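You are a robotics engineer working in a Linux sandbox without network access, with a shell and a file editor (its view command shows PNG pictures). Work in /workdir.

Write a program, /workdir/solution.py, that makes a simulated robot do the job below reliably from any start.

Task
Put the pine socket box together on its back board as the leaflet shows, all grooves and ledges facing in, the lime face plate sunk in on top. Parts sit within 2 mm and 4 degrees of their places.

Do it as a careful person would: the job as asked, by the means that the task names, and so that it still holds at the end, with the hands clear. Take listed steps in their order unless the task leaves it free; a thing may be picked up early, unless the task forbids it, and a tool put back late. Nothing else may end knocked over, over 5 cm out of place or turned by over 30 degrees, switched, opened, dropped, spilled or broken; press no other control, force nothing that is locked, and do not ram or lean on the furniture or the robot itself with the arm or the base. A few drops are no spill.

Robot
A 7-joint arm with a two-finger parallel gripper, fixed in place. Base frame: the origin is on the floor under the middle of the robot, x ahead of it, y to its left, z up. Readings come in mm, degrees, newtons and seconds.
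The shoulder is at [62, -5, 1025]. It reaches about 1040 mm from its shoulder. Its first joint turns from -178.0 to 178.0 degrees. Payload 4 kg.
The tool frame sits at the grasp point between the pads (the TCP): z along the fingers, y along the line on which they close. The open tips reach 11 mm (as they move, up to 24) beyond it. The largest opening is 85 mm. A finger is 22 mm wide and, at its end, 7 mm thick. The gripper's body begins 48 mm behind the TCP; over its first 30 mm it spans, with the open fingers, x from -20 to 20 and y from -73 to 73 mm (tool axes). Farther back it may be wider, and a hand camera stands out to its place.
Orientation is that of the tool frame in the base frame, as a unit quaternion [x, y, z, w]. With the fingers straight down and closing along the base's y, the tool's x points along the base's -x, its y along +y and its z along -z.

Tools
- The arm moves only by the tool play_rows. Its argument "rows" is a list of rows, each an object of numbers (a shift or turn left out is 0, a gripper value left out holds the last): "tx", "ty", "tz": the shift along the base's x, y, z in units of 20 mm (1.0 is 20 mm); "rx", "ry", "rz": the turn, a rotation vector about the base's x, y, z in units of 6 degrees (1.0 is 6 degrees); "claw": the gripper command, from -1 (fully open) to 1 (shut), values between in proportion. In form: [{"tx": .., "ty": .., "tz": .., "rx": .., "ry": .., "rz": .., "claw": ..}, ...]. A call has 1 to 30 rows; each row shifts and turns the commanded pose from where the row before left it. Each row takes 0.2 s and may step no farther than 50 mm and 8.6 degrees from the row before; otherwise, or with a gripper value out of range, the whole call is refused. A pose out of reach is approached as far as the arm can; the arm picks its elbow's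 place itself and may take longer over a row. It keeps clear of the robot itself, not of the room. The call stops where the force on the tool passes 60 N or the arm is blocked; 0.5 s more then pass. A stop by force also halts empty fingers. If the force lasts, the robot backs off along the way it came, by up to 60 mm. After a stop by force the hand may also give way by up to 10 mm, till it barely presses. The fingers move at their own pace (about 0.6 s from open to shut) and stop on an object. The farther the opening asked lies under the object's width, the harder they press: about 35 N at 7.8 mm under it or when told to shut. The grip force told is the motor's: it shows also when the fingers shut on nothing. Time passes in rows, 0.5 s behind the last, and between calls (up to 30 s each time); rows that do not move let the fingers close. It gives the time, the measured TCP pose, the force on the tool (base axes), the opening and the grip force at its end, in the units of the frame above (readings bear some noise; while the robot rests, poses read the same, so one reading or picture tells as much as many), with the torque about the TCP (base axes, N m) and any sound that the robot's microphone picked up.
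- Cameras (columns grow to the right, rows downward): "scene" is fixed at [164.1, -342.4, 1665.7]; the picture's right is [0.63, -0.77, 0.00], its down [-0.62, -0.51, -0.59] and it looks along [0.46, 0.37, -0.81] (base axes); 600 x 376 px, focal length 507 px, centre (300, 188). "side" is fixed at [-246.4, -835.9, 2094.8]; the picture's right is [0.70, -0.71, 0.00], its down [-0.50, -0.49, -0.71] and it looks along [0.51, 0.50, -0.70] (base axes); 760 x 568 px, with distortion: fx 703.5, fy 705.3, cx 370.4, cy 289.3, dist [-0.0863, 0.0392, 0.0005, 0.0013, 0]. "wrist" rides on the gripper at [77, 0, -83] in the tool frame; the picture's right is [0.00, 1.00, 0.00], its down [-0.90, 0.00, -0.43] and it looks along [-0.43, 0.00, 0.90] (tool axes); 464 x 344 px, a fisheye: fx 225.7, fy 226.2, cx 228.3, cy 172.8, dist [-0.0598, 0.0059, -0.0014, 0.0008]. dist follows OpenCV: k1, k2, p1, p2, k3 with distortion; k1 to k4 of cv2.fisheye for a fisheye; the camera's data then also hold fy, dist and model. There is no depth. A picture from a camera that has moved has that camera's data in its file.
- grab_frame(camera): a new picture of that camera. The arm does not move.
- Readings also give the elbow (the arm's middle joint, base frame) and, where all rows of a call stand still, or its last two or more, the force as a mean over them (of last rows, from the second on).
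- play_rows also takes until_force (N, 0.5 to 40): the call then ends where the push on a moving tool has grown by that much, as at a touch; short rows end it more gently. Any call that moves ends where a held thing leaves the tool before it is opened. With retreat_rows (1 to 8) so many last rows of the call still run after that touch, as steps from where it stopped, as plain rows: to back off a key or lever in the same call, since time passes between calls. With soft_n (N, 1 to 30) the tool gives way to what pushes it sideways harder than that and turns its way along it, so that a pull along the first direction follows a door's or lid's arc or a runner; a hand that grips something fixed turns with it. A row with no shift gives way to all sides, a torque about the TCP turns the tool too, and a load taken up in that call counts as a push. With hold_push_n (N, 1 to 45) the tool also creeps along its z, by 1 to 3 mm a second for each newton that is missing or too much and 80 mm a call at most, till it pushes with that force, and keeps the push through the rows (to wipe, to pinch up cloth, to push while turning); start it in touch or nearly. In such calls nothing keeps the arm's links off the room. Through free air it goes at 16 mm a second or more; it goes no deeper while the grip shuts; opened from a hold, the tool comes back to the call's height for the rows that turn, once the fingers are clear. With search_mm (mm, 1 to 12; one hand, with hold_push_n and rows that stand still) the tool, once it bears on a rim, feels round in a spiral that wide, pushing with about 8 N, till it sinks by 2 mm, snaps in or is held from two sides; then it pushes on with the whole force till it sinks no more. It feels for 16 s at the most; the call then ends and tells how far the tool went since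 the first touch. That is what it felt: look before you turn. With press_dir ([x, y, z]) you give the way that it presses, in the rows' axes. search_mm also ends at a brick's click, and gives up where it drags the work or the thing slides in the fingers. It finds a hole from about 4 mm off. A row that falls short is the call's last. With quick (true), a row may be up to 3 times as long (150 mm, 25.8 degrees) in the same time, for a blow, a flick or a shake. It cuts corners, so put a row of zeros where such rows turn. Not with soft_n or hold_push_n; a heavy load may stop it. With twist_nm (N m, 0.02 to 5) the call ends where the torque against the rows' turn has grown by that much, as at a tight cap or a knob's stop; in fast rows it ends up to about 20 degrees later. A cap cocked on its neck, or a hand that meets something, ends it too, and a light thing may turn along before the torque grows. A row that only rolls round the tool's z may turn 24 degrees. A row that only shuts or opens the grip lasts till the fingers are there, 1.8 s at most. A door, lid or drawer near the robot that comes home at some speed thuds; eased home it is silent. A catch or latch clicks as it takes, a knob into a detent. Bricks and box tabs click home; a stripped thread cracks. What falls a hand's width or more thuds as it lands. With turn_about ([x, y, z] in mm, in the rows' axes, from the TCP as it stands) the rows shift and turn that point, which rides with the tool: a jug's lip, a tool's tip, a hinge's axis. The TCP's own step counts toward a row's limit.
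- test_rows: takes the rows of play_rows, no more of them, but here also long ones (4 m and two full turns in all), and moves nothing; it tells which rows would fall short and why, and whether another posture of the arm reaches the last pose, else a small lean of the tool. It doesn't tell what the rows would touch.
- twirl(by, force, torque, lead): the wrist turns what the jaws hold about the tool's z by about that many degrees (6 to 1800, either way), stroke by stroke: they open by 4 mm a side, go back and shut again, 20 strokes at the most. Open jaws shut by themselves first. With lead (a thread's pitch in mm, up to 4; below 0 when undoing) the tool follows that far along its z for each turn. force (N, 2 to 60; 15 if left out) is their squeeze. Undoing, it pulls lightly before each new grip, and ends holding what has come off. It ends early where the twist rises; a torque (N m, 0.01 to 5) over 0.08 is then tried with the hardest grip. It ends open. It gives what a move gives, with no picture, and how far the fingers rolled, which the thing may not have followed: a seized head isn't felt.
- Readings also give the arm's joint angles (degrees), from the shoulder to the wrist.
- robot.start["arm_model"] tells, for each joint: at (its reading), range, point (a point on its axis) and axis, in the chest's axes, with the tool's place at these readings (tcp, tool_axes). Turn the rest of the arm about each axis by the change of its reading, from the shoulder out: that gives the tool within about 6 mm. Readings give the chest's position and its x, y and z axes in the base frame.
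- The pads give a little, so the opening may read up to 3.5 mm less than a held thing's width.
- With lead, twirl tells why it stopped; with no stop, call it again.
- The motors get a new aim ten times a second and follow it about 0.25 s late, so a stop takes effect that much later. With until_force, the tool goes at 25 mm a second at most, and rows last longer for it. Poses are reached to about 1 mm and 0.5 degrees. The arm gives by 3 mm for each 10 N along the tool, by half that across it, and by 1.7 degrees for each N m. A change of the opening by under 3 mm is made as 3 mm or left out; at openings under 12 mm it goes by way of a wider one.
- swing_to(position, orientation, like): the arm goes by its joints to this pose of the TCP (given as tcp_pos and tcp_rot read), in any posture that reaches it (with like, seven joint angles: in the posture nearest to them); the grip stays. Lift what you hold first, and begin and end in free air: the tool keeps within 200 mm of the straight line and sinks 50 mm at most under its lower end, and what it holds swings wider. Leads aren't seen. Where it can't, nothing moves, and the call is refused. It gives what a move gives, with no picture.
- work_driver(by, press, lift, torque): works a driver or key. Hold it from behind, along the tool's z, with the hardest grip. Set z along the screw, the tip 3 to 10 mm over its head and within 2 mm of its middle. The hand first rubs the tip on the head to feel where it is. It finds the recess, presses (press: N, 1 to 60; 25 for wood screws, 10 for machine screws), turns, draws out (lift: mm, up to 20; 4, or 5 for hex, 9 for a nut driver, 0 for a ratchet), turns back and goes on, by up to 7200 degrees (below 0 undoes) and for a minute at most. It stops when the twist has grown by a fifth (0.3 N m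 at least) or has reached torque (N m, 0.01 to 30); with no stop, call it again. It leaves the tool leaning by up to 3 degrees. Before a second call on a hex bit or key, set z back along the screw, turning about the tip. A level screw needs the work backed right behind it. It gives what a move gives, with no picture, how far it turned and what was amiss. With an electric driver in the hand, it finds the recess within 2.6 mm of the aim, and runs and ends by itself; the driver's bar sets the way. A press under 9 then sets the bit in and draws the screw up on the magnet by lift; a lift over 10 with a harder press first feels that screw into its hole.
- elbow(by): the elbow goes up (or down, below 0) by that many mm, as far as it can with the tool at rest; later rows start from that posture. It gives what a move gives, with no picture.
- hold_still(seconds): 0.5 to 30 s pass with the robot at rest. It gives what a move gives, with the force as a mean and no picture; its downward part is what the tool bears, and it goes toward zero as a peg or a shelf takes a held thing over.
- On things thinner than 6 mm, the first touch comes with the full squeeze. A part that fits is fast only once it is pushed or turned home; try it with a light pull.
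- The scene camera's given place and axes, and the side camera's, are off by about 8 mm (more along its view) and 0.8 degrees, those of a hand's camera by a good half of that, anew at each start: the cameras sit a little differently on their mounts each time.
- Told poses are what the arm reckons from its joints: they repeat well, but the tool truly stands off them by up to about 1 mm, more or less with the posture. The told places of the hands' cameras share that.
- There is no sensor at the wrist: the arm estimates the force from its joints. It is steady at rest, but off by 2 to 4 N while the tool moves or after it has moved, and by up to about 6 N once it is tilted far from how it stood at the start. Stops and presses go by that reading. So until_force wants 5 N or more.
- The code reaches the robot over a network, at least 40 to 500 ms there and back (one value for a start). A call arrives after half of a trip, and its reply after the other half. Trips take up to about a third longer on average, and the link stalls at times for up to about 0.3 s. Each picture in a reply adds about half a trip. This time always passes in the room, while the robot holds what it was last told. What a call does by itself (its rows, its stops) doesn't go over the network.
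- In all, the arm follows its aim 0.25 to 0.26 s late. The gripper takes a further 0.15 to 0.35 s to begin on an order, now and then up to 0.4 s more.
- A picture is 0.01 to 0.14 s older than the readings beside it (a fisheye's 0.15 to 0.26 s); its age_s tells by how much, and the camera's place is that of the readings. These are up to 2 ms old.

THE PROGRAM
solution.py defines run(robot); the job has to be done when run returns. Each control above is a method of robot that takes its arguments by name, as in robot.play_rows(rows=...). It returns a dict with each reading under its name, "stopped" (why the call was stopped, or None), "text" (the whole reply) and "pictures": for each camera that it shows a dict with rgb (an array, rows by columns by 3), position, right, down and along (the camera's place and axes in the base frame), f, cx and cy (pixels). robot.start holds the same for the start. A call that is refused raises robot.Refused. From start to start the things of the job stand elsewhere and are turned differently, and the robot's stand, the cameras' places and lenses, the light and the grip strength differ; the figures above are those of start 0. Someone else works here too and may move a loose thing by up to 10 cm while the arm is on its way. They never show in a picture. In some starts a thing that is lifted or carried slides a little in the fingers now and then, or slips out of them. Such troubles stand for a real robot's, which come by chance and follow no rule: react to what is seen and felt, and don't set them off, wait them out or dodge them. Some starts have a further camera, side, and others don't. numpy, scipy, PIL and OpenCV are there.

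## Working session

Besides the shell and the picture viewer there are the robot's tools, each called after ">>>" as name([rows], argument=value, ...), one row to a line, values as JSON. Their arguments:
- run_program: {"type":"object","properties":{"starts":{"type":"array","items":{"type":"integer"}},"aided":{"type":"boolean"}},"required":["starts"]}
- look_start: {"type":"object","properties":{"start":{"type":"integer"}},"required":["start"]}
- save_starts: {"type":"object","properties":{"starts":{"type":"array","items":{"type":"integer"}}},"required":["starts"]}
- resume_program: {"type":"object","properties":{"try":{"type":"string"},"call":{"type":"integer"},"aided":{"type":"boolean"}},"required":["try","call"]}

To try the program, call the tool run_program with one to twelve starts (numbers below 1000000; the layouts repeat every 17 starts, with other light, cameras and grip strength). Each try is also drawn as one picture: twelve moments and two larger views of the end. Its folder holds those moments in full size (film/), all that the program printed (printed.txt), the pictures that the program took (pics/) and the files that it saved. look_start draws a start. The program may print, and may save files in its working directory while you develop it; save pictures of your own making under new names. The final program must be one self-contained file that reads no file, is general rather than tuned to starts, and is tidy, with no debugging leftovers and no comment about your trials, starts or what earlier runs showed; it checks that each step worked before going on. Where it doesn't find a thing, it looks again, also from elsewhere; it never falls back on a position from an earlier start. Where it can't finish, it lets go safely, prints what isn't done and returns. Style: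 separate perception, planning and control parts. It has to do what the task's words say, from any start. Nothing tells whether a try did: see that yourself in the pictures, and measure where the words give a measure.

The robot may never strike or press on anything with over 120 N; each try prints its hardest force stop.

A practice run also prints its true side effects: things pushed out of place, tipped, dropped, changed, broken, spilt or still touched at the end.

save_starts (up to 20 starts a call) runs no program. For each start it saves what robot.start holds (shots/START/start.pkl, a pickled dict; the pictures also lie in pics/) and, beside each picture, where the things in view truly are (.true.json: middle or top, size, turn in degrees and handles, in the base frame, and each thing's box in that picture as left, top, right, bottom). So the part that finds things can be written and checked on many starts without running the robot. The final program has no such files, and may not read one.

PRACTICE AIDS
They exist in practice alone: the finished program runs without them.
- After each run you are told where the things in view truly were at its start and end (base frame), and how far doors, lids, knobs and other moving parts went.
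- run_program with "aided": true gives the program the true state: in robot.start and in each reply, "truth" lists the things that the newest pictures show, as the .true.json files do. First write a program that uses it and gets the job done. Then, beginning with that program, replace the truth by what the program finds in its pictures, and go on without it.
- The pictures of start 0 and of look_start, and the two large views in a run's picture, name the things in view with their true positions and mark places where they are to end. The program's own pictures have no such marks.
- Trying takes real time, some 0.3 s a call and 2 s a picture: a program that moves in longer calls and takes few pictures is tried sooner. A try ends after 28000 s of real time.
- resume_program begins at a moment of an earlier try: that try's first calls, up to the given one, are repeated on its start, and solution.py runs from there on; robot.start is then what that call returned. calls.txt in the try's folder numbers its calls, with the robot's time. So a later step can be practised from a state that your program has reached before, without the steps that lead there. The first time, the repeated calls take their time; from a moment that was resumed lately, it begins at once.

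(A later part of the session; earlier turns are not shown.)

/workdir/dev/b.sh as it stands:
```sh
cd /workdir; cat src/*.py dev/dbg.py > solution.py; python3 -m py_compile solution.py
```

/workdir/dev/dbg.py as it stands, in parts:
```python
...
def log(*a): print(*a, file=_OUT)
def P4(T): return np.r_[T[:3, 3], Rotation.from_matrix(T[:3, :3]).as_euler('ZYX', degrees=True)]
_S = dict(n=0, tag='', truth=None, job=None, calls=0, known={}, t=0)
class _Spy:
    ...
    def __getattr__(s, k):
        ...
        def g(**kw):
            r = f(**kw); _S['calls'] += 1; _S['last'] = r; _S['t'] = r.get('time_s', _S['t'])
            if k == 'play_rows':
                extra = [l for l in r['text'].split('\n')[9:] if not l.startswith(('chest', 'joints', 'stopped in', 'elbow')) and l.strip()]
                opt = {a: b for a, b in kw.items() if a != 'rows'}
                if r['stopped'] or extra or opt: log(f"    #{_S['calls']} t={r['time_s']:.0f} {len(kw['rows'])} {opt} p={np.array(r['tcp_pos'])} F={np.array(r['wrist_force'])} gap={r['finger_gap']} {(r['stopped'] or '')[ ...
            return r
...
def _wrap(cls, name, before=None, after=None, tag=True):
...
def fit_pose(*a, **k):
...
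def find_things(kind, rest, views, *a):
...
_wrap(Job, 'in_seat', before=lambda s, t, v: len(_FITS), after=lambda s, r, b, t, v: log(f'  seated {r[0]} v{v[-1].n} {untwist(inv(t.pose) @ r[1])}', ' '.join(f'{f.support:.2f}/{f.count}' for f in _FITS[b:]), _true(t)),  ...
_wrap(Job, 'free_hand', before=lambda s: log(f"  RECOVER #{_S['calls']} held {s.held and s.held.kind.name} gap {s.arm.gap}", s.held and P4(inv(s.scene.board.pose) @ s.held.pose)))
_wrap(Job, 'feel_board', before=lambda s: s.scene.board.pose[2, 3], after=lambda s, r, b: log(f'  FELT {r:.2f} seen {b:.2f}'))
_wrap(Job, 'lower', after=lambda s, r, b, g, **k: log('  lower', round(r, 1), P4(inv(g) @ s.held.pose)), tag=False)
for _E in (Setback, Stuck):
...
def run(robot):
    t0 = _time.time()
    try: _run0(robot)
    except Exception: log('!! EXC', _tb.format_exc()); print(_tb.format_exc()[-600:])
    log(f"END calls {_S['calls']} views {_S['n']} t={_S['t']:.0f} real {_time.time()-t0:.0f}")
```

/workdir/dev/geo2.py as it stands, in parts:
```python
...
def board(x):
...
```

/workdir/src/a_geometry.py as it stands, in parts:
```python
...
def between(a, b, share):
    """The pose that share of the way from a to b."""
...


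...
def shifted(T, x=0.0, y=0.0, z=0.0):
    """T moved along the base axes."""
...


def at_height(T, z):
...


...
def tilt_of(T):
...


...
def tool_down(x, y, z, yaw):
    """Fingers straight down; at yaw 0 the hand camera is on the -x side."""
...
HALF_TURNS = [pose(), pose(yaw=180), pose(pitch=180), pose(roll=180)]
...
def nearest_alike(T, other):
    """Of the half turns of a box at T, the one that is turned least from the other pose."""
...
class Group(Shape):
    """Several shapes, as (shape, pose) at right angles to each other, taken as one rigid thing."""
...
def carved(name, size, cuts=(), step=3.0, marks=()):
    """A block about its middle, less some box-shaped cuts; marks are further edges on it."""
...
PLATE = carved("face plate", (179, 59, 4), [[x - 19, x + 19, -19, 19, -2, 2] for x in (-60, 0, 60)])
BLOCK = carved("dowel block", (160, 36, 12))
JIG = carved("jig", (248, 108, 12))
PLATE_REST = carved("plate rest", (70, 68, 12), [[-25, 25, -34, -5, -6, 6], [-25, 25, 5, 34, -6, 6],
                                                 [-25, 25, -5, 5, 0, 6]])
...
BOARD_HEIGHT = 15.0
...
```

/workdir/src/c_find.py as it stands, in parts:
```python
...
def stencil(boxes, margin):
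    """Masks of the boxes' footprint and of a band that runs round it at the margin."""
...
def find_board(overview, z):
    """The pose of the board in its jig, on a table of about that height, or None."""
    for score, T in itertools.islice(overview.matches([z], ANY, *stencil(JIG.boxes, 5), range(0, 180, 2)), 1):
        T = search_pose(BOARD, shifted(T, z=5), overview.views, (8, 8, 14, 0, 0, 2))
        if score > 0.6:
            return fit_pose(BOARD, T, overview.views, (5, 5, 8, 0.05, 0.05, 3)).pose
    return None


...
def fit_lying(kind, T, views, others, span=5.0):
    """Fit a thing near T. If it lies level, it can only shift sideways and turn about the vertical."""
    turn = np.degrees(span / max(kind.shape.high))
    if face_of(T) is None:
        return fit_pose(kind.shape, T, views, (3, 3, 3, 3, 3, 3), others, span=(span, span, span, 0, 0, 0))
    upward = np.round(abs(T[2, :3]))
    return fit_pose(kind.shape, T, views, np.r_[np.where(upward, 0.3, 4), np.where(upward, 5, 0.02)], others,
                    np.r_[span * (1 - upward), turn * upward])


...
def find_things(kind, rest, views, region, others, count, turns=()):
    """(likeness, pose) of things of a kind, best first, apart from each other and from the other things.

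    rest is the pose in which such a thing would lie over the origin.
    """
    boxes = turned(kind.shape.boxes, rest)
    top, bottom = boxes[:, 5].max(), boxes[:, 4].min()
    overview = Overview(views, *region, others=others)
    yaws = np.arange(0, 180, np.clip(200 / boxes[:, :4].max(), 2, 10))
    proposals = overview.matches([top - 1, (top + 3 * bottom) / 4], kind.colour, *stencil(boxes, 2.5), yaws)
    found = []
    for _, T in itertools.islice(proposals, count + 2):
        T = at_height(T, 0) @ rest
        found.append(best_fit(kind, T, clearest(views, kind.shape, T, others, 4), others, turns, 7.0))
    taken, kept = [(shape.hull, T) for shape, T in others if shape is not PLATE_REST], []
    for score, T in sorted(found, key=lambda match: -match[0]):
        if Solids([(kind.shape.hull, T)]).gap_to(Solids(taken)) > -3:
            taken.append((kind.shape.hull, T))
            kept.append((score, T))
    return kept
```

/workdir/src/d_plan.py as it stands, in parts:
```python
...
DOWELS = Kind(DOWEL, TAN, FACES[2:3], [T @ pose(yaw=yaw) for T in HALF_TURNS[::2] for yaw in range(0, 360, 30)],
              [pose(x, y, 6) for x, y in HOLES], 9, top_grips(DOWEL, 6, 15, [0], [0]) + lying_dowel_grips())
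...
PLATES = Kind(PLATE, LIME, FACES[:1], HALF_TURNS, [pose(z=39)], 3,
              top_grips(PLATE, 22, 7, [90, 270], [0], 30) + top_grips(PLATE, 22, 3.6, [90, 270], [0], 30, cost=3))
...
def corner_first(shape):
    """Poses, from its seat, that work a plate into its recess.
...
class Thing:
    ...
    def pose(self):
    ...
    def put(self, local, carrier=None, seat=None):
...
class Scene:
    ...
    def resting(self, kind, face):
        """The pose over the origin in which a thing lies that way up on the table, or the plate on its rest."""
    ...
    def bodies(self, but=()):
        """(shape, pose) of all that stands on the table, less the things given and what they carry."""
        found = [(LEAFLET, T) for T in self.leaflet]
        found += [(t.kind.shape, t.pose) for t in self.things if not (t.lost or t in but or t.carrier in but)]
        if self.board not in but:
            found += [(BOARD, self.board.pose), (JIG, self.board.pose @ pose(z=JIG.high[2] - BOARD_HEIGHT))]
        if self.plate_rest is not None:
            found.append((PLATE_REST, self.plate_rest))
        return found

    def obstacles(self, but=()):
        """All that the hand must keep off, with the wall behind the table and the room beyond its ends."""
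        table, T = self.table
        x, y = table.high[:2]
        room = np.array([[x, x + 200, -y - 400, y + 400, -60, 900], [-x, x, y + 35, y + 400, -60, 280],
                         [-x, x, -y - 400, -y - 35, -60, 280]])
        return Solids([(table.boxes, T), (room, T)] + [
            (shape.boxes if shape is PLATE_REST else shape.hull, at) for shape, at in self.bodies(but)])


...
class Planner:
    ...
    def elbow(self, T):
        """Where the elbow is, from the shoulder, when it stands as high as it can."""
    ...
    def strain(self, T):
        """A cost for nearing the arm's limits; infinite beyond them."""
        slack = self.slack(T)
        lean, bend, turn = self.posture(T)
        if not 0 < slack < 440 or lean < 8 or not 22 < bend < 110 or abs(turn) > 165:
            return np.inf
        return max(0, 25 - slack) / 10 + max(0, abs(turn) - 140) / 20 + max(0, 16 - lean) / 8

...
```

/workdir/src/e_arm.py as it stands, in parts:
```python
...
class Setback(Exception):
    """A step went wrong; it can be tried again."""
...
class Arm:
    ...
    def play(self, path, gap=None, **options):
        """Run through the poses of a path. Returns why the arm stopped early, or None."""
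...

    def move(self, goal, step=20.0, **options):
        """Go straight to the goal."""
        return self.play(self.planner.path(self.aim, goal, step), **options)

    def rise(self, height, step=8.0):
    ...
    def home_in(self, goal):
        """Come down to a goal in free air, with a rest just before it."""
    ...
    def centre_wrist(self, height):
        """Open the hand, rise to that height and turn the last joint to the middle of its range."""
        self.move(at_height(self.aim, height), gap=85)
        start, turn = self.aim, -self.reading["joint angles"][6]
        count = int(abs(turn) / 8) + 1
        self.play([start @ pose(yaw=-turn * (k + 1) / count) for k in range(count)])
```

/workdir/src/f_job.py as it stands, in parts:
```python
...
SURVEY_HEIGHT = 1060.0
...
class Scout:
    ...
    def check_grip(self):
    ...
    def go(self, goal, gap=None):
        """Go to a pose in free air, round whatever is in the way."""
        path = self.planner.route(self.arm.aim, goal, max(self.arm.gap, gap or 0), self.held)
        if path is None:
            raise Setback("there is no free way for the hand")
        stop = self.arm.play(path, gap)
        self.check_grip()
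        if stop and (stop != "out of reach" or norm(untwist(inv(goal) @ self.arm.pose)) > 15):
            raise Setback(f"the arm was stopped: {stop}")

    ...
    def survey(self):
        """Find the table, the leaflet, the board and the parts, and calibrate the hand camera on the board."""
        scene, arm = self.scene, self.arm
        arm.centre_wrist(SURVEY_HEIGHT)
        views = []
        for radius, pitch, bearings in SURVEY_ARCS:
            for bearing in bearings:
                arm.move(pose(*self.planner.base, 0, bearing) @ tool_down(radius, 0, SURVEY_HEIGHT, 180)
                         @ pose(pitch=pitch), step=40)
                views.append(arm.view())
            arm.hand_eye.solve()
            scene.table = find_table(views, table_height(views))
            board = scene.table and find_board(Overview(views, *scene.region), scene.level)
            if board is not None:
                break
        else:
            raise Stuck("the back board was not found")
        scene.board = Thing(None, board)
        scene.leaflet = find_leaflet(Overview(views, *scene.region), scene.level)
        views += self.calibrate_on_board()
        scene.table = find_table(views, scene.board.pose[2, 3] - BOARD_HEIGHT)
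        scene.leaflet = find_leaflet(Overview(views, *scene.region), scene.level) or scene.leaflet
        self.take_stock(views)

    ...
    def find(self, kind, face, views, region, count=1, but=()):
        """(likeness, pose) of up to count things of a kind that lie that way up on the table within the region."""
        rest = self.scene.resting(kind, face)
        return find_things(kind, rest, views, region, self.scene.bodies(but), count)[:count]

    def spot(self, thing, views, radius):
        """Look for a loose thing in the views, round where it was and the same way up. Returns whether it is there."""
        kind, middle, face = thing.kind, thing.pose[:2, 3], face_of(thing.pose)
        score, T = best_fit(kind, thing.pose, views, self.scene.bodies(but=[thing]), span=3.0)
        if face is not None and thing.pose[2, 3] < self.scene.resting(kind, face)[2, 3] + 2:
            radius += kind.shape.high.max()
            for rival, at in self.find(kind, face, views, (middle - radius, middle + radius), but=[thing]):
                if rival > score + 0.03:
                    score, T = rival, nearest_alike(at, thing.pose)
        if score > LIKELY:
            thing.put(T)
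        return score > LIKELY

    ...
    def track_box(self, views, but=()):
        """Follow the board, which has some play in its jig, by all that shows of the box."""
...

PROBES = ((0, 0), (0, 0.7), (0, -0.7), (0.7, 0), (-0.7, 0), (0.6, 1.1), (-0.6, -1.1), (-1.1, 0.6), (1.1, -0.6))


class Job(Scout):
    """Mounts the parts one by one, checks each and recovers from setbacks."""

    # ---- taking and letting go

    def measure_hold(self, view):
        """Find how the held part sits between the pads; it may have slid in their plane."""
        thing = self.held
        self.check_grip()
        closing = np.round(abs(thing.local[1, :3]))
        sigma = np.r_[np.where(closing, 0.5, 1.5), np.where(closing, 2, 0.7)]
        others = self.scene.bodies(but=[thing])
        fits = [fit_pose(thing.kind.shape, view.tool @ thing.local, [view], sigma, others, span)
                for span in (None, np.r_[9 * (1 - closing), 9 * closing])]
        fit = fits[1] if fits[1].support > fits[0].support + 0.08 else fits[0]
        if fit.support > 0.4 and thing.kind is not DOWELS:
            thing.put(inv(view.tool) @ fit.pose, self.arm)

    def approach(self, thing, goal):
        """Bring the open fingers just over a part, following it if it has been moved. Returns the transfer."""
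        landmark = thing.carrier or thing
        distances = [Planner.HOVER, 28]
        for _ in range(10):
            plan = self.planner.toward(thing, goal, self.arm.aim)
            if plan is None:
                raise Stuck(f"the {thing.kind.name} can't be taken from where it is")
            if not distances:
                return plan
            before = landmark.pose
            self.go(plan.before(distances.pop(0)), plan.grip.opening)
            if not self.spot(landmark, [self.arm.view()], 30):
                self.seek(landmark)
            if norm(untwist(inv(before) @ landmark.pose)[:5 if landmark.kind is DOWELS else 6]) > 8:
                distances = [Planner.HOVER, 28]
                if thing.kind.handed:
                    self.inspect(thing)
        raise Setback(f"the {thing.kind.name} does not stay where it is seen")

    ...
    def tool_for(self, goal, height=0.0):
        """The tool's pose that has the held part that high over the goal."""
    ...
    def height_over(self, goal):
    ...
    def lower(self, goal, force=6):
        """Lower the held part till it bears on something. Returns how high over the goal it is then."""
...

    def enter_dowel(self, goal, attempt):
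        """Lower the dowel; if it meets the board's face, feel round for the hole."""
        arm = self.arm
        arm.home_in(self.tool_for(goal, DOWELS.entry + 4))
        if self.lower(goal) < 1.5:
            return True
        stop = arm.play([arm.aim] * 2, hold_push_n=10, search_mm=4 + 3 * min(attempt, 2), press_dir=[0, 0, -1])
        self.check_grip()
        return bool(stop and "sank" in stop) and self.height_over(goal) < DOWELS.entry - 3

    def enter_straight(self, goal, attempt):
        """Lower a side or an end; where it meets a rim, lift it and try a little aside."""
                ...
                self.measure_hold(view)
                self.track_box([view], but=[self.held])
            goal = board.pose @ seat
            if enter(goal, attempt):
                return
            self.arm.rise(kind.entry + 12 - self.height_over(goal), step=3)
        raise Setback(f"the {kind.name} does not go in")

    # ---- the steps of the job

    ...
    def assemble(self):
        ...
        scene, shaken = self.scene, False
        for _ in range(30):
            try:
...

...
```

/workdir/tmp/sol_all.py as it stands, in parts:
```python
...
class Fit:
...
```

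View /workdir/tmp/a.png

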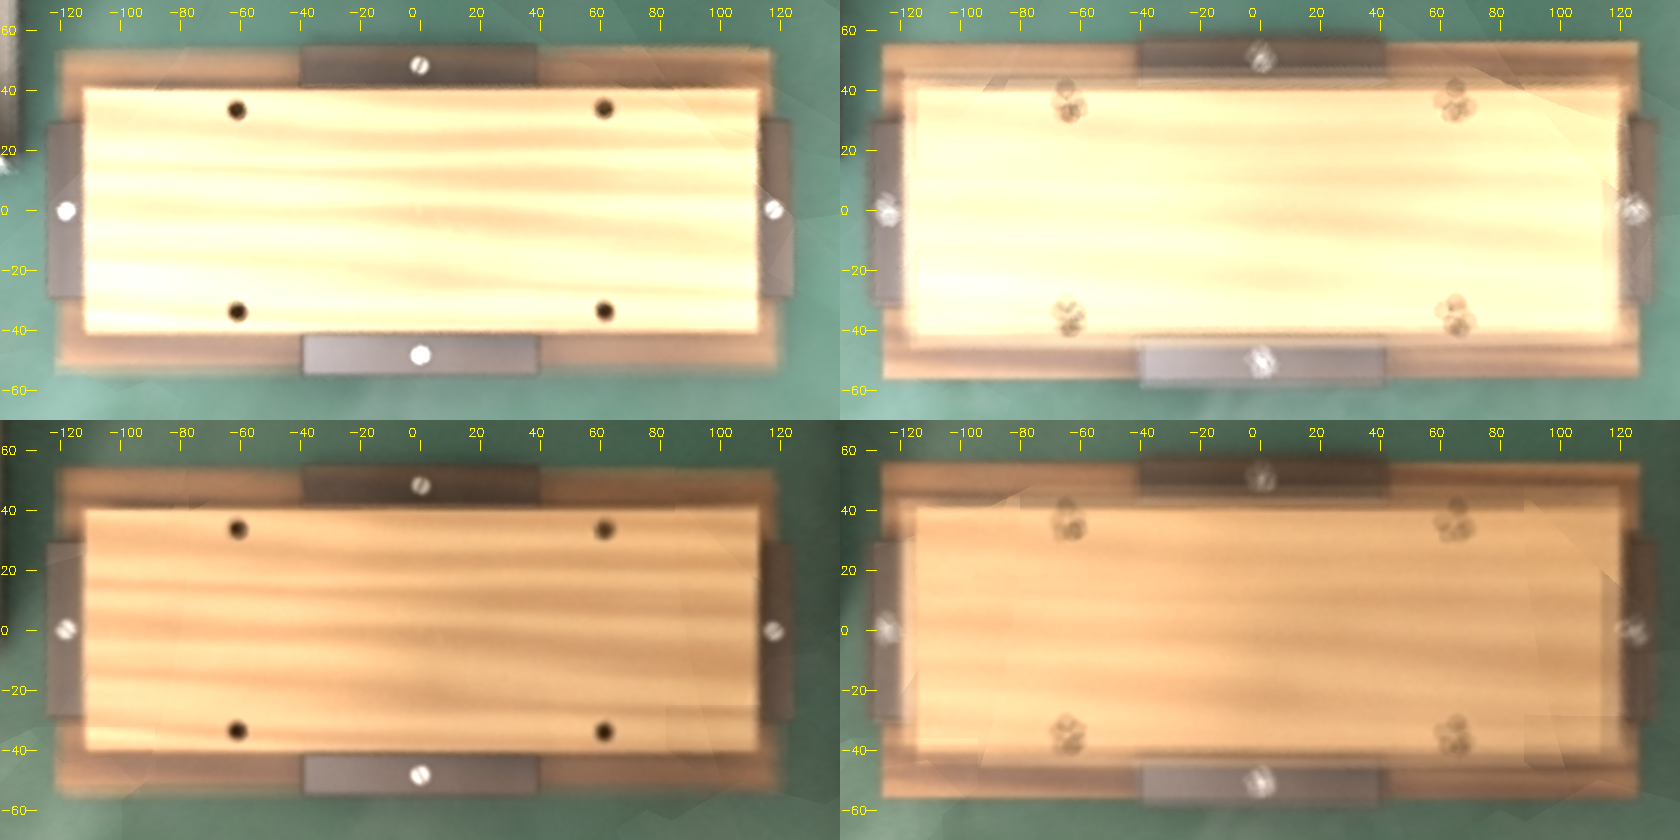

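```bash
cd /workdir && cat > dev/ed.py <<'EOF'
def edit(path, *pairs):
    path='/workdir/'+path; s=open(path).read()
    for old,new in pairs:
        if isinstance(old,tuple):
            a=s.index(old[0]); b=s.index(old[1],a) if old[1] else len(s); s=s[:a]+new+s[b:]
        else:
            assert s.count(old)==1,(s.count(old),old); s=s.replace(old,new)
    open(path,'w').write(s)
EOF
cd dev && python3 - <<'EOF'
from ed import edit
edit('src/a_geometry.py',
('JIG = carved("jig", (248, 108, 12))\n','''JIG = Group("jig", [(carved("base", (252, 112, 3)), pose(z=-13.5))]
            + [(carved("stop", (80, 14, 9.5)), pose(0, y, -7.25)) for y in (48, -48)]
            + [(carved("stop", (14, 60, 9.5)), pose(x, 0, -7.25)) for x in (118, -118)])
'''))
edit('src/c_find.py',
("*stencil(JIG.boxes, 5)","*stencil(JIG.boxes, 3)"),
('''    return fit_pose(kind.shape, T, views, np.r_[np.where(upward, 0.3, 4), np.where(upward, 5, 0.02)], others,
                    np.r_[span * (1 - upward), turn * upward])
''','''    fit = fit_pose(kind.shape, T, views, np.r_[np.where(upward, 0.3, 4), np.where(upward, 5, 0.02)], others,
                   np.r_[span * (1 - upward), turn * upward])
    return Fit(at_height(fit.pose, T[2, 3]), fit.support, fit.count)
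'''),
("for shape, T in others if shape is not PLATE_REST], []","for shape, T in others if shape not in (PLATE_REST, JIG)], []"))
edit('src/d_plan.py',
("(JIG, self.board.pose @ pose(z=JIG.high[2] - BOARD_HEIGHT))","(JIG, self.board.pose)"),
("shape.boxes if shape is PLATE_REST else shape.hull","shape.boxes if shape in (PLATE_REST, JIG) else shape.hull"),
("lean < 8 or","lean < 12 or"),("max(0, 16 - lean) / 8","max(0, 20 - lean) / 8"))
edit('src/e_arm.py',
('''    def move(self, goal, step=20.0, **options):''','''    def travel(self, path, gap=None):
        """Run through a path in free air. The elbow wanders aside as the hand turns, so it is raised on the way."""
        for part in np.array_split(np.arange(len(path)), len(path) // 15 + 1):
            stop = self.play([path[k] for k in part], gap)
            if stop:
                return stop
            if norm(self.reading["elbow"] - self.planner.shoulder - self.planner.elbow(self.pose)) > 55:
                self.reading, self.rests = self.robot.elbow(by=150), 0
        return None

    def move(self, goal, step=20.0, **options):'''),
("        self.play([start @ pose(yaw=-turn","        self.travel([start @ pose(yaw=-turn"))
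edit('src/f_job.py',
("stop = self.arm.play(path, gap)","stop = self.arm.travel(path, gap)"),
('''                arm.move(pose(*self.planner.base, 0, bearing) @ tool_down(radius, 0, SURVEY_HEIGHT, 180)
                         @ pose(pitch=pitch), step=40)
''','''                station = pose(*self.planner.base, 0, bearing) @ tool_down(radius, 0, SURVEY_HEIGHT, 180)
                arm.travel(self.planner.path(arm.aim, station @ pose(pitch=pitch), 40))
'''),
('''        rest = self.scene.resting(kind, face)
        return find_things(kind, rest, views, region, self.scene.bodies(but), count)[:count]''',
'''        rest, turns = self.scene.resting(kind, face), HALF_TURNS[1:2] * kind.handed
        return find_things(kind, rest, views, region, self.scene.bodies(but), count, turns)[:count]'''),
('''                    score, T = rival, nearest_alike(at, thing.pose)
''','''                    score, T = rival, at if kind.handed else nearest_alike(at, thing.pose)
'''),
(("PROBES = (","\n\n\nclass Job"),'''PROBES = [(0, 0), (0, 0)] + [(radius * np.cos(angle), radius * np.sin(angle)) for radius, count in ((0.9, 6), (1.7, 9))
                             for angle in np.radians(np.arange(count) * 720 / (count + count % 2 - 1 + count % 2 * -1 + 1))]'''),
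(("    def measure_hold(","    def approach("),'''    def measure_hold(self, view):
        """Find how the held part sits between the pads; it may have slid in their plane.

        Of a dowel only the ends show, so it is taken to have slid across its length alone.
        """
        thing = self.held
        self.check_grip()
        closing = np.round(abs(thing.local[1, :3]))
        sigma, span = np.r_[np.where(closing, 0.5, 1.5), np.where(closing, 2, 0.7)], np.r_[1 - closing, closing] * 9
        if thing.kind is DOWELS:
            sigma, span = sigma * [1, 1, 0.02, 0.1, 0.1, 0.1], span * [1, 1, 0, 0, 0, 0]
        others = self.scene.bodies(but=[thing])
        near, far = (fit_pose(thing.kind.shape, view.tool @ thing.local, [view], sigma, others, reach)
                     for reach in (None, span))
        fit = far if far.support > near.support + 0.08 else near
        if fit.support > 0.4:
            thing.put(inv(view.tool) @ fit.pose, self.arm)

'''),
(("    def enter_dowel(","    # ---- the steps of the job"),'''    def enter_straight(self, goal):
        """Lower the held part. Returns whether it has gone in; then it must not be lifted, for it may bind."""
        arm, thing, entry = self.arm, self.held, self.held.kind.entry
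        arm.home_in(self.tool_for(goal, entry + 3))
        arm.move(shifted(arm.aim, z=-8), step=0.8, until_force=5)
        if self.height_over(goal) > entry - 4:
            arm.move(shifted(arm.aim, z=-5), step=0.8, until_force=7)
        self.check_grip()
        if self.height_over(goal) > entry - 4.5:
            thing.put(inv(arm.pose) @ at_height(thing.pose, goal[2, 3] + entry), arm)
            return False
        for force in (6, 10, 16):
            if self.lower(goal, force) < 2.5:
                break
        return True

    def enter_tilted(self, goal):
        """Work the plate into its recess. Returns whether it has sunk in."""
        arm = self.arm
        stages = [self.tool_for(goal @ T) for T in corner_first(PLATE)]
        arm.move(shifted(stages[0], z=3), step=3)
        arm.home_in(stages[0])
        arm.play([between(a, b, t) for a, b in zip(stages, stages[1:]) for t in (1 / 3, 2 / 3, 1, 1)], until_force=10)
        self.check_grip()
        return self.lower(goal) < 1.6 and tilt_of(self.held.pose) < 1.5

    def line_up(self, seat, height):
        """Hold the part that high over the box, and measure both."""
        self.go(self.tool_for(self.scene.board.pose @ seat, self.held.kind.entry + height))
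        view = self.arm.view()
        self.measure_hold(view)
        self.track_box([view], but=[self.held])

    def insert(self, seat):
        """Bring the held part into its seat, given in the board's frame; where it meets a rim, try a little aside."""
        kind = self.held.kind
        enter = self.enter_tilted if kind is PLATES else self.enter_straight
        self.line_up(seat, 25)
        for x, y in PROBES:
            self.line_up(seat, 9)
            goal = self.scene.board.pose @ seat @ pose(x, y)
            if enter(goal):
                return
            self.arm.rise(kind.entry + 9 - self.height_over(goal), step=2)
        raise Setback(f"the {kind.name} does not go in")

'''),
("for _ in range(30):","for _ in range(20):"))
edit('src/f_job.py',(("PROBES = [","\n\n\nclass Job"),'''PROBES = [(0, 0), (0, 0)] + [(radius * np.cos(2.4 * k), radius * np.sin(2.4 * k))
                             for k, radius in enumerate(np.linspace(0.8, 2.0, 14))]'''))
edit('dev/dbg.py',("after=lambda s, r, b, g, **k: log('  lower'","after=lambda s, r, b, g, *a, **k: log('  down'"),
("_wrap(Job, 'free_hand'","""_wrap(Job, 'enter_straight', after=lambda s, r, b, g: log('  lower', r, P4(inv(g) @ s.held.pose)), tag=False)
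_wrap(Job, 'enter_tilted', after=lambda s, r, b, g: log('  lower', r, P4(inv(g) @ s.held.pose)), tag=False)
_wrap(Job, 'free_hand'"""),
("            if k == 'play_rows':","            if k == 'elbow': _S['elbows'] = _S.get('elbows', 0) + 1\n            if 'joint angles' in r: _S['q3'] = max(_S.get('q3', 0), abs(r['joint angles'][2]))\n            if k == 'play_rows':"),
("real {_time.time()-t0:.0f}","real {_time.time()-t0:.0f} cpu {_time.process_time():.0f} elb {_S.get('elbows')} q3 {_S.get('q3'):.0f}"))
EOF
sh b.sh
```

```text
(no output)
```

>>> run_program(starts=[44,46,48,50,51,52,53,54], aided=true)

```text
start 44: the program ran to its end; ended at 735 s after 450 calls; force stops 0; side effects: none; picture: runs/017_start44/film.png
truly, at the start (base frame, mm): long side middle [868.0, 56.0, 760.0], turned -87.0 degrees; end piece middle [584.0, 257.0, 760.0], turned -109.0 degrees; long side middle [634.0, -153.0, 760.0], turned -50.0 degrees; end piece middle [668.0, 268.0, 760.0], turned -106.0 degrees; lime face plate middle [595.0, 393.0, 754.0], turned -93.0 degrees; dowel block middle [584.0, 63.0, 746.0], turned -114.0 degrees; back board middle [720.0, 75.0, 749.0], turned -90.0 degrees; plate rest middle [595.0, 393.0, 746.0], turned -93.0 degrees
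truly, at the end (base frame, mm): long side middle [687.0, 76.0, 775.0], turned 90.0 degrees; end piece middle [722.0, -17.0, 775.0], turned -90.0 degrees; long side middle [754.0, 76.0, 775.0], turned -90.0 degrees; end piece middle [720.0, 168.0, 775.0], turned 90.0 degrees; lime face plate middle [721.0, 76.0, 794.0], turned -90.0 degrees; dowel block middle [583.0, 63.0, 746.0], turned -114.0 degrees; back board middle [721.0, 75.0, 749.0], turned -90.0 degrees; plate rest middle [595.0, 393.0, 746.0], turned -93.0 degrees; socket box leaflet middle [830.0, 428.0, 873.0], turned -89.0 degrees

start 46: the program ran to its end; ended at 150 s after 74 calls; force stops 0; side effects: none; picture: runs/017_start46/film.png
truly, at the start (base frame, mm): long side middle [621.0, -290.0, 760.0], turned -176.0 degrees; end piece middle [552.0, -199.0, 760.0], turned 172.0 degrees; long side middle [641.0, -386.0, 760.0], turned -32.0 degrees; end piece middle [566.0, 98.0, 760.0], turned 130.0 degrees; lime face plate middle [564.0, 277.0, 754.0], turned -86.0 degrees; dowel block middle [510.0, -66.0, 746.0], turned -73.0 degrees; back board middle [670.0, -125.0, 749.0], turned -90.0 degrees
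truly, at the end (base frame, mm): dowel middle [492.0, -8.0, 759.0], turned -73.0 degrees; dowel middle [504.0, -47.0, 759.0], turned -73.0 degrees; dowel middle [516.0, -85.0, 759.0], turned -73.0 degrees; dowel middle [528.0, -123.0, 759.0], turned -73.0 degrees; long side middle [621.0, -290.0, 760.0], turned -176.0 degrees; end piece middle [552.0, -199.0, 760.0], turned 172.0 degrees; long side middle [641.0, -386.0, 760.0], turned -32.0 degrees; end piece middle [566.0, 98.0, 760.0], turned 130.0 degrees; lime face plate middle [564.0, 277.0, 754.0], turned -86.0 degrees; plate rest middle [564.0, 277.0, 746.0], turned -86.0 degrees; socket box leaflet middle [753.0, 229.0, 873.0], turned -98.0 degrees; red tape gun middle [508.0, 552.0, 769.0], turned 5.0 degrees; dowel block middle [510.0, -66.0, 746.0], turned -73.0 degrees
Not finished: the arm was stopped: out of reach. Not mounted: 4 x dowel, 2 x long side, 2 x end piece, 1 x face plate.

start 48: the program ran to its end; ended at 802 s after 482 calls; force stops 0; side effects: none; picture: runs/017_start48/film.png
truly, at the start (base frame, mm): dowel middle [497.0, 49.0, 759.0], turned -100.0 degrees; dowel middle [490.0, 10.0, 759.0], turned -100.0 degrees; dowel middle [483.0, -29.0, 759.0], turned -100.0 degrees; dowel middle [476.0, -69.0, 759.0], turned -100.0 degrees; long side middle [532.0, -188.0, 760.0], turned -18.0 degrees; end piece middle [446.0, 351.0, 760.0], turned -139.0 degrees; long side middle [574.0, -298.0, 760.0], turned -27.0 degrees; end piece middle [450.0, 130.0, 760.0], turned -24.0 degrees; lime face plate middle [547.0, 332.0, 754.0], turned -73.0 degrees; clip-in switch middle [455.0, -402.0, 750.0], turned -93.0 degrees; clip-in blank middle [550.0, -402.0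, 748.0], turned -86.0 degrees; clip-in switch middle [360.0, -402.0, 750.0], turned -85.0 degrees; clip-in switch middle [455.0, -467.0, 750.0], turned -96.0 degrees; dowel block middle [486.0, -10.0, 746.0], turned -100.0 degrees; clip-in switch middle [550.0, -467.0, 750.0], turned -90.0 degrees; clip-in switch middle [360.0, -467.0, 750.0], turned -87.0 degrees
truly, at the end (base frame, mm): dowel middle [654.0, -34.0, 761.0], turned 165.0 degrees; dowel middle [654.0, 86.0, 761.0], turned 104.0 degrees; dowel middle [587.0, -33.0, 761.0], turned 15.0 degrees; dowel middle [588.0, 87.0, 761.0], turned -165.0 degrees; long side middle [587.0, 27.0, 775.0], turned 90.0 degrees; end piece middle [622.0, -65.0, 775.0], turned -90.0 degrees; long side middle [654.0, 27.0, 775.0], turned -90.0 degrees; end piece middle [620.0, 119.0, 775.0], turned 90.0 degrees; lime face plate middle [621.0, 26.0, 794.0], turned -90.0 degrees; dowel block middle [486.0, -9.0, 746.0], turned -100.0 degrees; back board middle [621.0, 26.0, 749.0], turned -90.0 degrees; plate rest middle [547.0, 332.0, 746.0], turned -73.0 degrees; socket box leaflet middle [731.0, 385.0, 873.0], turned -90.0 degrees
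truly, parts that move: brown carton right top flap turns from 90 (shut) to 0 (open) degrees: -0 at the start, -0 to -0 on the way, -0 at the end

start 50: the program ran to its end; ended at 766 s after 427 calls; force stops 0; side effects: none; picture: runs/017_start50/film.png
truly, at the start (base frame, mm): dowel middle [492.0, -10.0, 759.0], turned -79.0 degrees; dowel middle [500.0, -49.0, 759.0], turned -79.0 degrees; dowel middle [507.0, -88.0, 759.0], turned -79.0 degrees; dowel middle [515.0, -127.0, 759.0], turned -79.0 degrees; long side middle [608.0, -199.0, 760.0], turned 177.0 degrees; end piece middle [577.0, 100.0, 760.0], turned -175.0 degrees; long side middle [633.0, -318.0, 760.0], turned 28.0 degrees; end piece middle [584.0, -25.0, 760.0], turned -155.0 degrees; lime face plate middle [603.0, 273.0, 754.0], turned -81.0 degrees; dowel block middle [503.0, -68.0, 746.0], turned -79.0 degrees; clip-in switch middle [505.0, -452.0, 750.0], turned -93.0 degrees; clip-in switch middle [410.0, -452.0, 750.0], turned -85.0 degrees; clip-in blank middle [600.0, -452.0, 748.0], turned -86.0 degrees; clip-in switch middle [505.0, -517.0, 750.0], turned -96.0 degrees; clip-in switch middle [410.0, -517.0, 750.0], turned -87.0 degrees; clip-in switch middle [600.0, -517.0, 750.0], turned -90.0 degrees
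truly, at the end (base frame, mm): dowel middle [703.0, -85.0, 761.0], turned 149.0 degrees; dowel middle [703.0, 35.0, 761.0], turned 80.0 degrees; dowel middle [637.0, -85.0, 761.0], turned 33.0 degrees; dowel middle [637.0, 35.0, 761.0], turned -135.0 degrees; long side middle [637.0, -25.0, 775.0], turned 90.0 degrees; end piece middle [671.0, 68.0, 775.0], turned 90.0 degrees; long side middle [703.0, -25.0, 775.0], turned -90.0 degrees; end piece middle [670.0, -117.0, 775.0], turned -90.0 degrees; lime face plate middle [670.0, -24.0, 794.0], turned -90.0 degrees; dowel block middle [503.0, -68.0, 746.0], turned -78.0 degrees; back board middle [670.0, -25.0, 749.0], turned -90.0 degrees; plate rest middle [603.0, 273.0, 746.0], turned -81.0 degrees; socket box leaflet middle [781.0, 335.0, 873.0], turned -90.0 degrees
truly, parts that move: brown carton right top flap turns from 90 (shut) to 0 (open) degrees: -0 at the start, -0 to -0 on the way, -0 at the end

start 51: the program ran to its end; ended at 161 s after 76 calls; force stops 0; side effects: none; picture: runs/017_start51/film.png
truly, at the start (base frame, mm): dowel middle [510.0, 25.0, 759.0], turned -95.0 degrees; dowel middle [507.0, -15.0, 759.0], turned -95.0 degrees; dowel middle [504.0, -54.0, 759.0], turned -95.0 degrees; dowel middle [501.0, -94.0, 759.0], turned -95.0 degrees; long side middle [597.0, -189.0, 760.0], turned 166.0 degrees; end piece middle [495.0, 217.0, 760.0], turned 52.0 degrees; long side middle [692.0, -267.0, 760.0], turned 7.0 degrees; end piece middle [647.0, 363.0, 760.0], turned -159.0 degrees; lime face plate middle [580.0, 345.0, 754.0], turned -90.0 degrees; dowel block middle [506.0, -35.0, 746.0], turned -95.0 degrees; back board middle [670.0, -25.0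, 749.0], turned -90.0 degrees
truly, at the end (base frame, mm): dowel middle [510.0, 25.0, 759.0], turned -95.0 degrees; dowel middle [507.0, -15.0, 759.0], turned -95.0 degrees; dowel middle [504.0, -54.0, 759.0], turned -95.0 degrees; dowel middle [501.0, -94.0, 759.0], turned -95.0 degrees; long side middle [597.0, -189.0, 760.0], turned 166.0 degrees; end piece middle [495.0, 217.0, 760.0], turned 52.0 degrees; long side middle [692.0, -267.0, 760.0], turned 7.0 degrees; end piece middle [647.0, 363.0, 760.0], turned -159.0 degrees; lime face plate middle [580.0, 345.0, 754.0], turned -90.0 degrees; plate rest middle [580.0, 345.0, 746.0], turned -90.0 degrees; socket box leaflet middle [781.0, 335.0, 873.0], turned -90.0 degrees; back board middle [670.0, -25.0, 749.0], turned -90.0 degrees; dowel block middle [506.0, -35.0, 746.0], turned -95.0 degrees; red tape gun middle [508.0, 652.0, 769.0], turned 5.0 degrees
Not finished: the arm was stopped: out of reach. Not mounted: 4 x dowel, 2 x long side, 2 x end piece, 1 x face plate.

start 52: the program ran to its end; ended at 731 s after 435 calls; force stops 0; side effects: none; picture: runs/017_start52/film.png
truly, at the start (base frame, mm): long side middle [593.0, -225.0, 760.0], turned 12.0 degrees; end piece middle [393.0, 166.0, 760.0], turned 29.0 degrees; long side middle [567.0, -342.0, 760.0], turned 146.0 degrees; end piece middle [388.0, -84.0, 760.0], turned 163.0 degrees; lime face plate middle [434.0, 366.0, 754.0], turned -90.0 degrees; dowel block middle [451.0, 17.0, 746.0], turned -92.0 degrees; plate rest middle [434.0, 366.0, 746.0], turned -90.0 degrees; socket box leaflet middle [681.0, 335.0, 873.0], turned -90.0 degrees; back board middle [570.0, -25.0, 749.0], turned -90.0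 degrees
truly, at the end (base frame, mm): long side middle [537.0, -23.0, 775.0], turned 90.0 degrees; end piece middle [572.0, -115.0, 775.0], turned -90.0 degrees; long side middle [604.0, -23.0, 775.0], turned -90.0 degrees; end piece middle [571.0, 69.0, 775.0], turned 90.0 degrees; lime face plate middle [571.0, -23.0, 794.0], turned -90.0 degrees; dowel block middle [452.0, 17.0, 746.0], turned -92.0 degrees; back board middle [571.0, -24.0, 749.0], turned -90.0 degrees; socket box leaflet middle [681.0, 335.0, 873.0], turned -90.0 degrees; clip-in blank middle [500.0, -452.0, 748.0], turned -86.0 degrees; clip-in switch middle [405.0, -452.0, 750.0], turned -93.0 degrees; plate rest middle [434.0, 366.0, 746.0], turned -90.0 degrees
truly, parts that move: brown carton right top flap turns from 90 (shut) to 0 (open) degrees: -0 at the start, -0 to -0 on the way, -0 at the end

start 53: the program ran to its end; ended at 368 s after 212 calls; force stops 0; side effects: none; picture: runs/017_start53/film.png
truly, at the start (base frame, mm): dowel middle [542.0, 108.0, 759.0], turned -74.0 degrees; dowel middle [553.0, 70.0, 759.0], turned -74.0 degrees; dowel middle [563.0, 31.0, 759.0], turned -74.0 degrees; dowel middle [574.0, -7.0, 759.0], turned -74.0 degrees; long side middle [714.0, -152.0, 760.0], turned -166.0 degrees; end piece middle [568.0, 185.0, 760.0], turned -106.0 degrees; long side middle [692.0, -288.0, 760.0], turned 172.0 degrees; end piece middle [699.0, 375.0, 760.0], turned 4.0 degrees; lime face plate middle [572.0, 335.0, 754.0], turned -88.0 degrees; dowel block middle [558.0, 51.0, 746.0], turned -74.0 degrees; plate rest middle [572.0, 335.0, 746.0], turned -88.0 degrees; back board middle [720.0, 25.0, 749.0], turned -90.0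 degrees; socket box leaflet middle [831.0, 385.0, 873.0], turned -90.0 degrees
truly, at the end (base frame, mm): dowel middle [542.0, 108.0, 759.0], turned -74.0 degrees; dowel middle [753.0, 85.0, 761.0], turned 96.0 degrees; dowel middle [688.0, -36.0, 761.0], turned 61.0 degrees; dowel middle [687.0, 84.0, 761.0], turned -149.0 degrees; long side middle [714.0, -152.0, 760.0], turned -166.0 degrees; end piece middle [568.0, 185.0, 760.0], turned -106.0 degrees; long side middle [692.0, -288.0, 760.0], turned 172.0 degrees; end piece middle [699.0, 375.0, 760.0], turned 4.0 degrees; lime face plate middle [572.0, 335.0, 754.0], turned -88.0 degrees; back board middle [721.0, 24.0, 749.0], turned -90.0 degrees; dowel block middle [558.0, 50.0, 746.0], turned -74.0 degrees; socket box leaflet middle [831.0, 385.0, 873.0], turned -90.0 degrees; plate rest middle [572.0, 335.0, 746.0], turned -88.0 degrees
Trying again: the dowel has left the fingers.
Trying again: the dowel has left the fingers.
Not finished: the dowel can't be taken from where it is. Not mounted: 2 x dowel, 2 x long side, 2 x end piece, 1 x face plate.

start 54: the program ran to its end; ended at 775 s after 445 calls; force stops 0; side effects: none; picture: runs/017_start54/film.png
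truly, at the start (base frame, mm): dowel middle [518.0, 193.0, 759.0], turned -100.0 degrees; dowel middle [511.0, 153.0, 759.0], turned -100.0 degrees; dowel middle [504.0, 114.0, 759.0], turned -100.0 degrees; dowel middle [497.0, 75.0, 759.0], turned -100.0 degrees; long side middle [618.0, -107.0, 760.0], turned -3.0 degrees; end piece middle [448.0, 215.0, 760.0], turned 170.0 degrees; long side middle [706.0, -168.0, 760.0], turned 177.0 degrees; end piece middle [460.0, -30.0, 760.0], turned 118.0 degrees; lime face plate middle [515.0, 503.0, 754.0], turned -62.0 degrees; dowel block middle [508.0, 134.0, 746.0], turned -100.0 degrees; back board middle [620.0, 125.0, 749.0], turned -90.0 degrees
truly, at the end (base frame, mm): dowel middle [654.0, 66.0, 761.0], turned 127.0 degrees; dowel middle [654.0, 186.0, 761.0], turned 74.0 degrees; dowel middle [588.0, 66.0, 761.0], turned 41.0 degrees; dowel middle [588.0, 186.0, 761.0], turned 161.0 degrees; long side middle [654.0, 125.0, 775.0], turned -91.0 degrees; end piece middle [621.0, 33.0, 775.0], turned -91.0 degrees; long side middle [588.0, 126.0, 775.0], turned 89.0 degrees; end piece middle [623.0, 218.0, 775.0], turned 89.0 degrees; lime face plate middle [622.0, 127.0, 794.0], turned -91.0 degrees; dowel block middle [508.0, 133.0, 746.0], turned -100.0 degrees; back board middle [621.0, 126.0, 749.0], turned -90.0 degrees; socket box leaflet middle [710.0, 487.0, 873.0], turned -94.0 degrees; plate rest middle [515.0, 503.0, 746.0], turned -62.0 degrees
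```

```bash
cd /workdir; python3 dev/sum.py 017 | cut -c1-220 | head -80; wc -l src/*.py dev/dbg.py
```

```text
017_start44 END calls 450 views 85 t=735 real 596 cpu 133 elb 14 q3 65 d1 d1 d1 d1 l1 l3 e1 e1 f1
      [long] hold v56 [-0.29  0.08 -1.12  0.29  1.92 -0.02] 0.86/124 [-0.33  0.09 -0.89  0.32  2.14 -0.01] 0.86/123 | true-mine [ 0.13  0.46 -0.14] yaw 0.6 tilt 1
017_start46 END calls 74 views 15 t=150 real 124 cpu 26 elb 16 q3 173 
      [] #73 t=149 9 {} p=[581.  293.9 925.1] F=[ 3.  -1.4 -0.5] gap=85.2  ['out of reach, approached as far as the arm can: row 7 (row 7: joint 1 at its end (1 is at the shoulder); short by 26.0 mm and 0.0 degrees)']
      [] !! Setback #73 v15 t=149 the arm was stopped: out of reach
      [] RECOVER #73 held None gap 85.2 None
017_start48 END calls 482 views 87 t=802 real 595 cpu 125 elb 26 q3 39 d2 d1 d1 d1 l1 l1 e1 e4 f1
017_start50 END calls 427 views 83 t=766 real 584 cpu 122 elb 14 q3 50 d1 d1 d1 d1 l1 l1 e1 e1 f1
      [end] hold v72 [-0.62  0.11 -4.42  0.23 -2.24 -0.14] 0.81/130 [-0.55  0.16 -5.41  0.37  0.96 -0.15] 0.85/131 | true-mine [1.71 0.9  0.46] yaw 0.3 tilt 0
      [end] hold v73 [ 0.01  0.05 -0.69  0.15  1.93 -0.04] 0.84/129 [-0.03  0.05 -0.72  0.16  2.04 -0.04] 0.84/129 | true-mine [0.88 0.53 0.62] yaw -0.3 tilt 2
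017_start51 END calls 76 views 15 t=161 real 102 cpu 22 elb 18 q3 168 
      [] #75 t=160 9 {} p=[577.2 292.7 925.2] F=[ 1.6 -0.4 -0.3] gap=85.0  ['out of reach, approached as far as the arm can: row 3 (row 3: joint 1 at its end (1 is at the shoulder); short by 25.0 mm and 0.0 degrees)']
      [] !! Setback #75 v15 t=160 the arm was stopped: out of reach
      [] RECOVER #75 held None gap 85.0 None
017_start52 END calls 435 views 83 t=731 real 581 cpu 121 elb 22 q3 68 d1 d1 d1 d1 l1 l1 e1 e1 f1
017_start53 END calls 212 views 42 t=368 real 339 cpu 81 elb 6 q3 52 d1 d3 d0 d0 d0
      [dowel] #168 t=294 14 {} p=[664.2  79.9 844.7] F=[0.9 0.1 0. ] gap=0.0 stopped in row 1: the held thing left the tool; the commanded pose is now the measured one
      [dowel] !! Setback #168 v33 t=294 the dowel has left the fingers
      [dowel] RECOVER #168 held dowel gap 0.0 [54.37 56.2  65.74 58.08  0.05 -0.03]
      [dowel] SEEK dowel #169 v33
      [dowel] !! Setback #199 v39 t=345 the dowel has left the fingers
      [dowel] RECOVER #199 held dowel gap 0.0 [ 59.45 -33.16  39.7  -29.77  -0.03   0.03]
      [dowel] #200 t=346 9 {} p=[754.1  84.5 821.7] F=[ 1.2 -0.2  1. ] gap=0.0 stopped in row 1: the held thing left the tool; the commanded pose is now the measured one
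      [dowel] SEEK dowel #200 v39
017_start54 END calls 445 views 85 t=775 real 582 cpu 125 elb 12 q3 35 d1 d2 d1 d1 l1 l1 e2 e1 f1
      [end] hold v68 [-0.56  0.22 -1.98 -0.25  1.69  0.29] 0.72/123 [-0.1   0.1  -4.12 -0.07  0.01  0.14] 0.80/113 | true-mine [-1.88  0.35  0.15] yaw 1.0 tilt 1
  305 src/a_geometry.py
  243 src/b_fit.py
  214 src/c_find.py
  469 src/d_plan.py
  102 src/e_arm.py
  434 src/f_job.py
   90 dev/dbg.py
 1857 total
```

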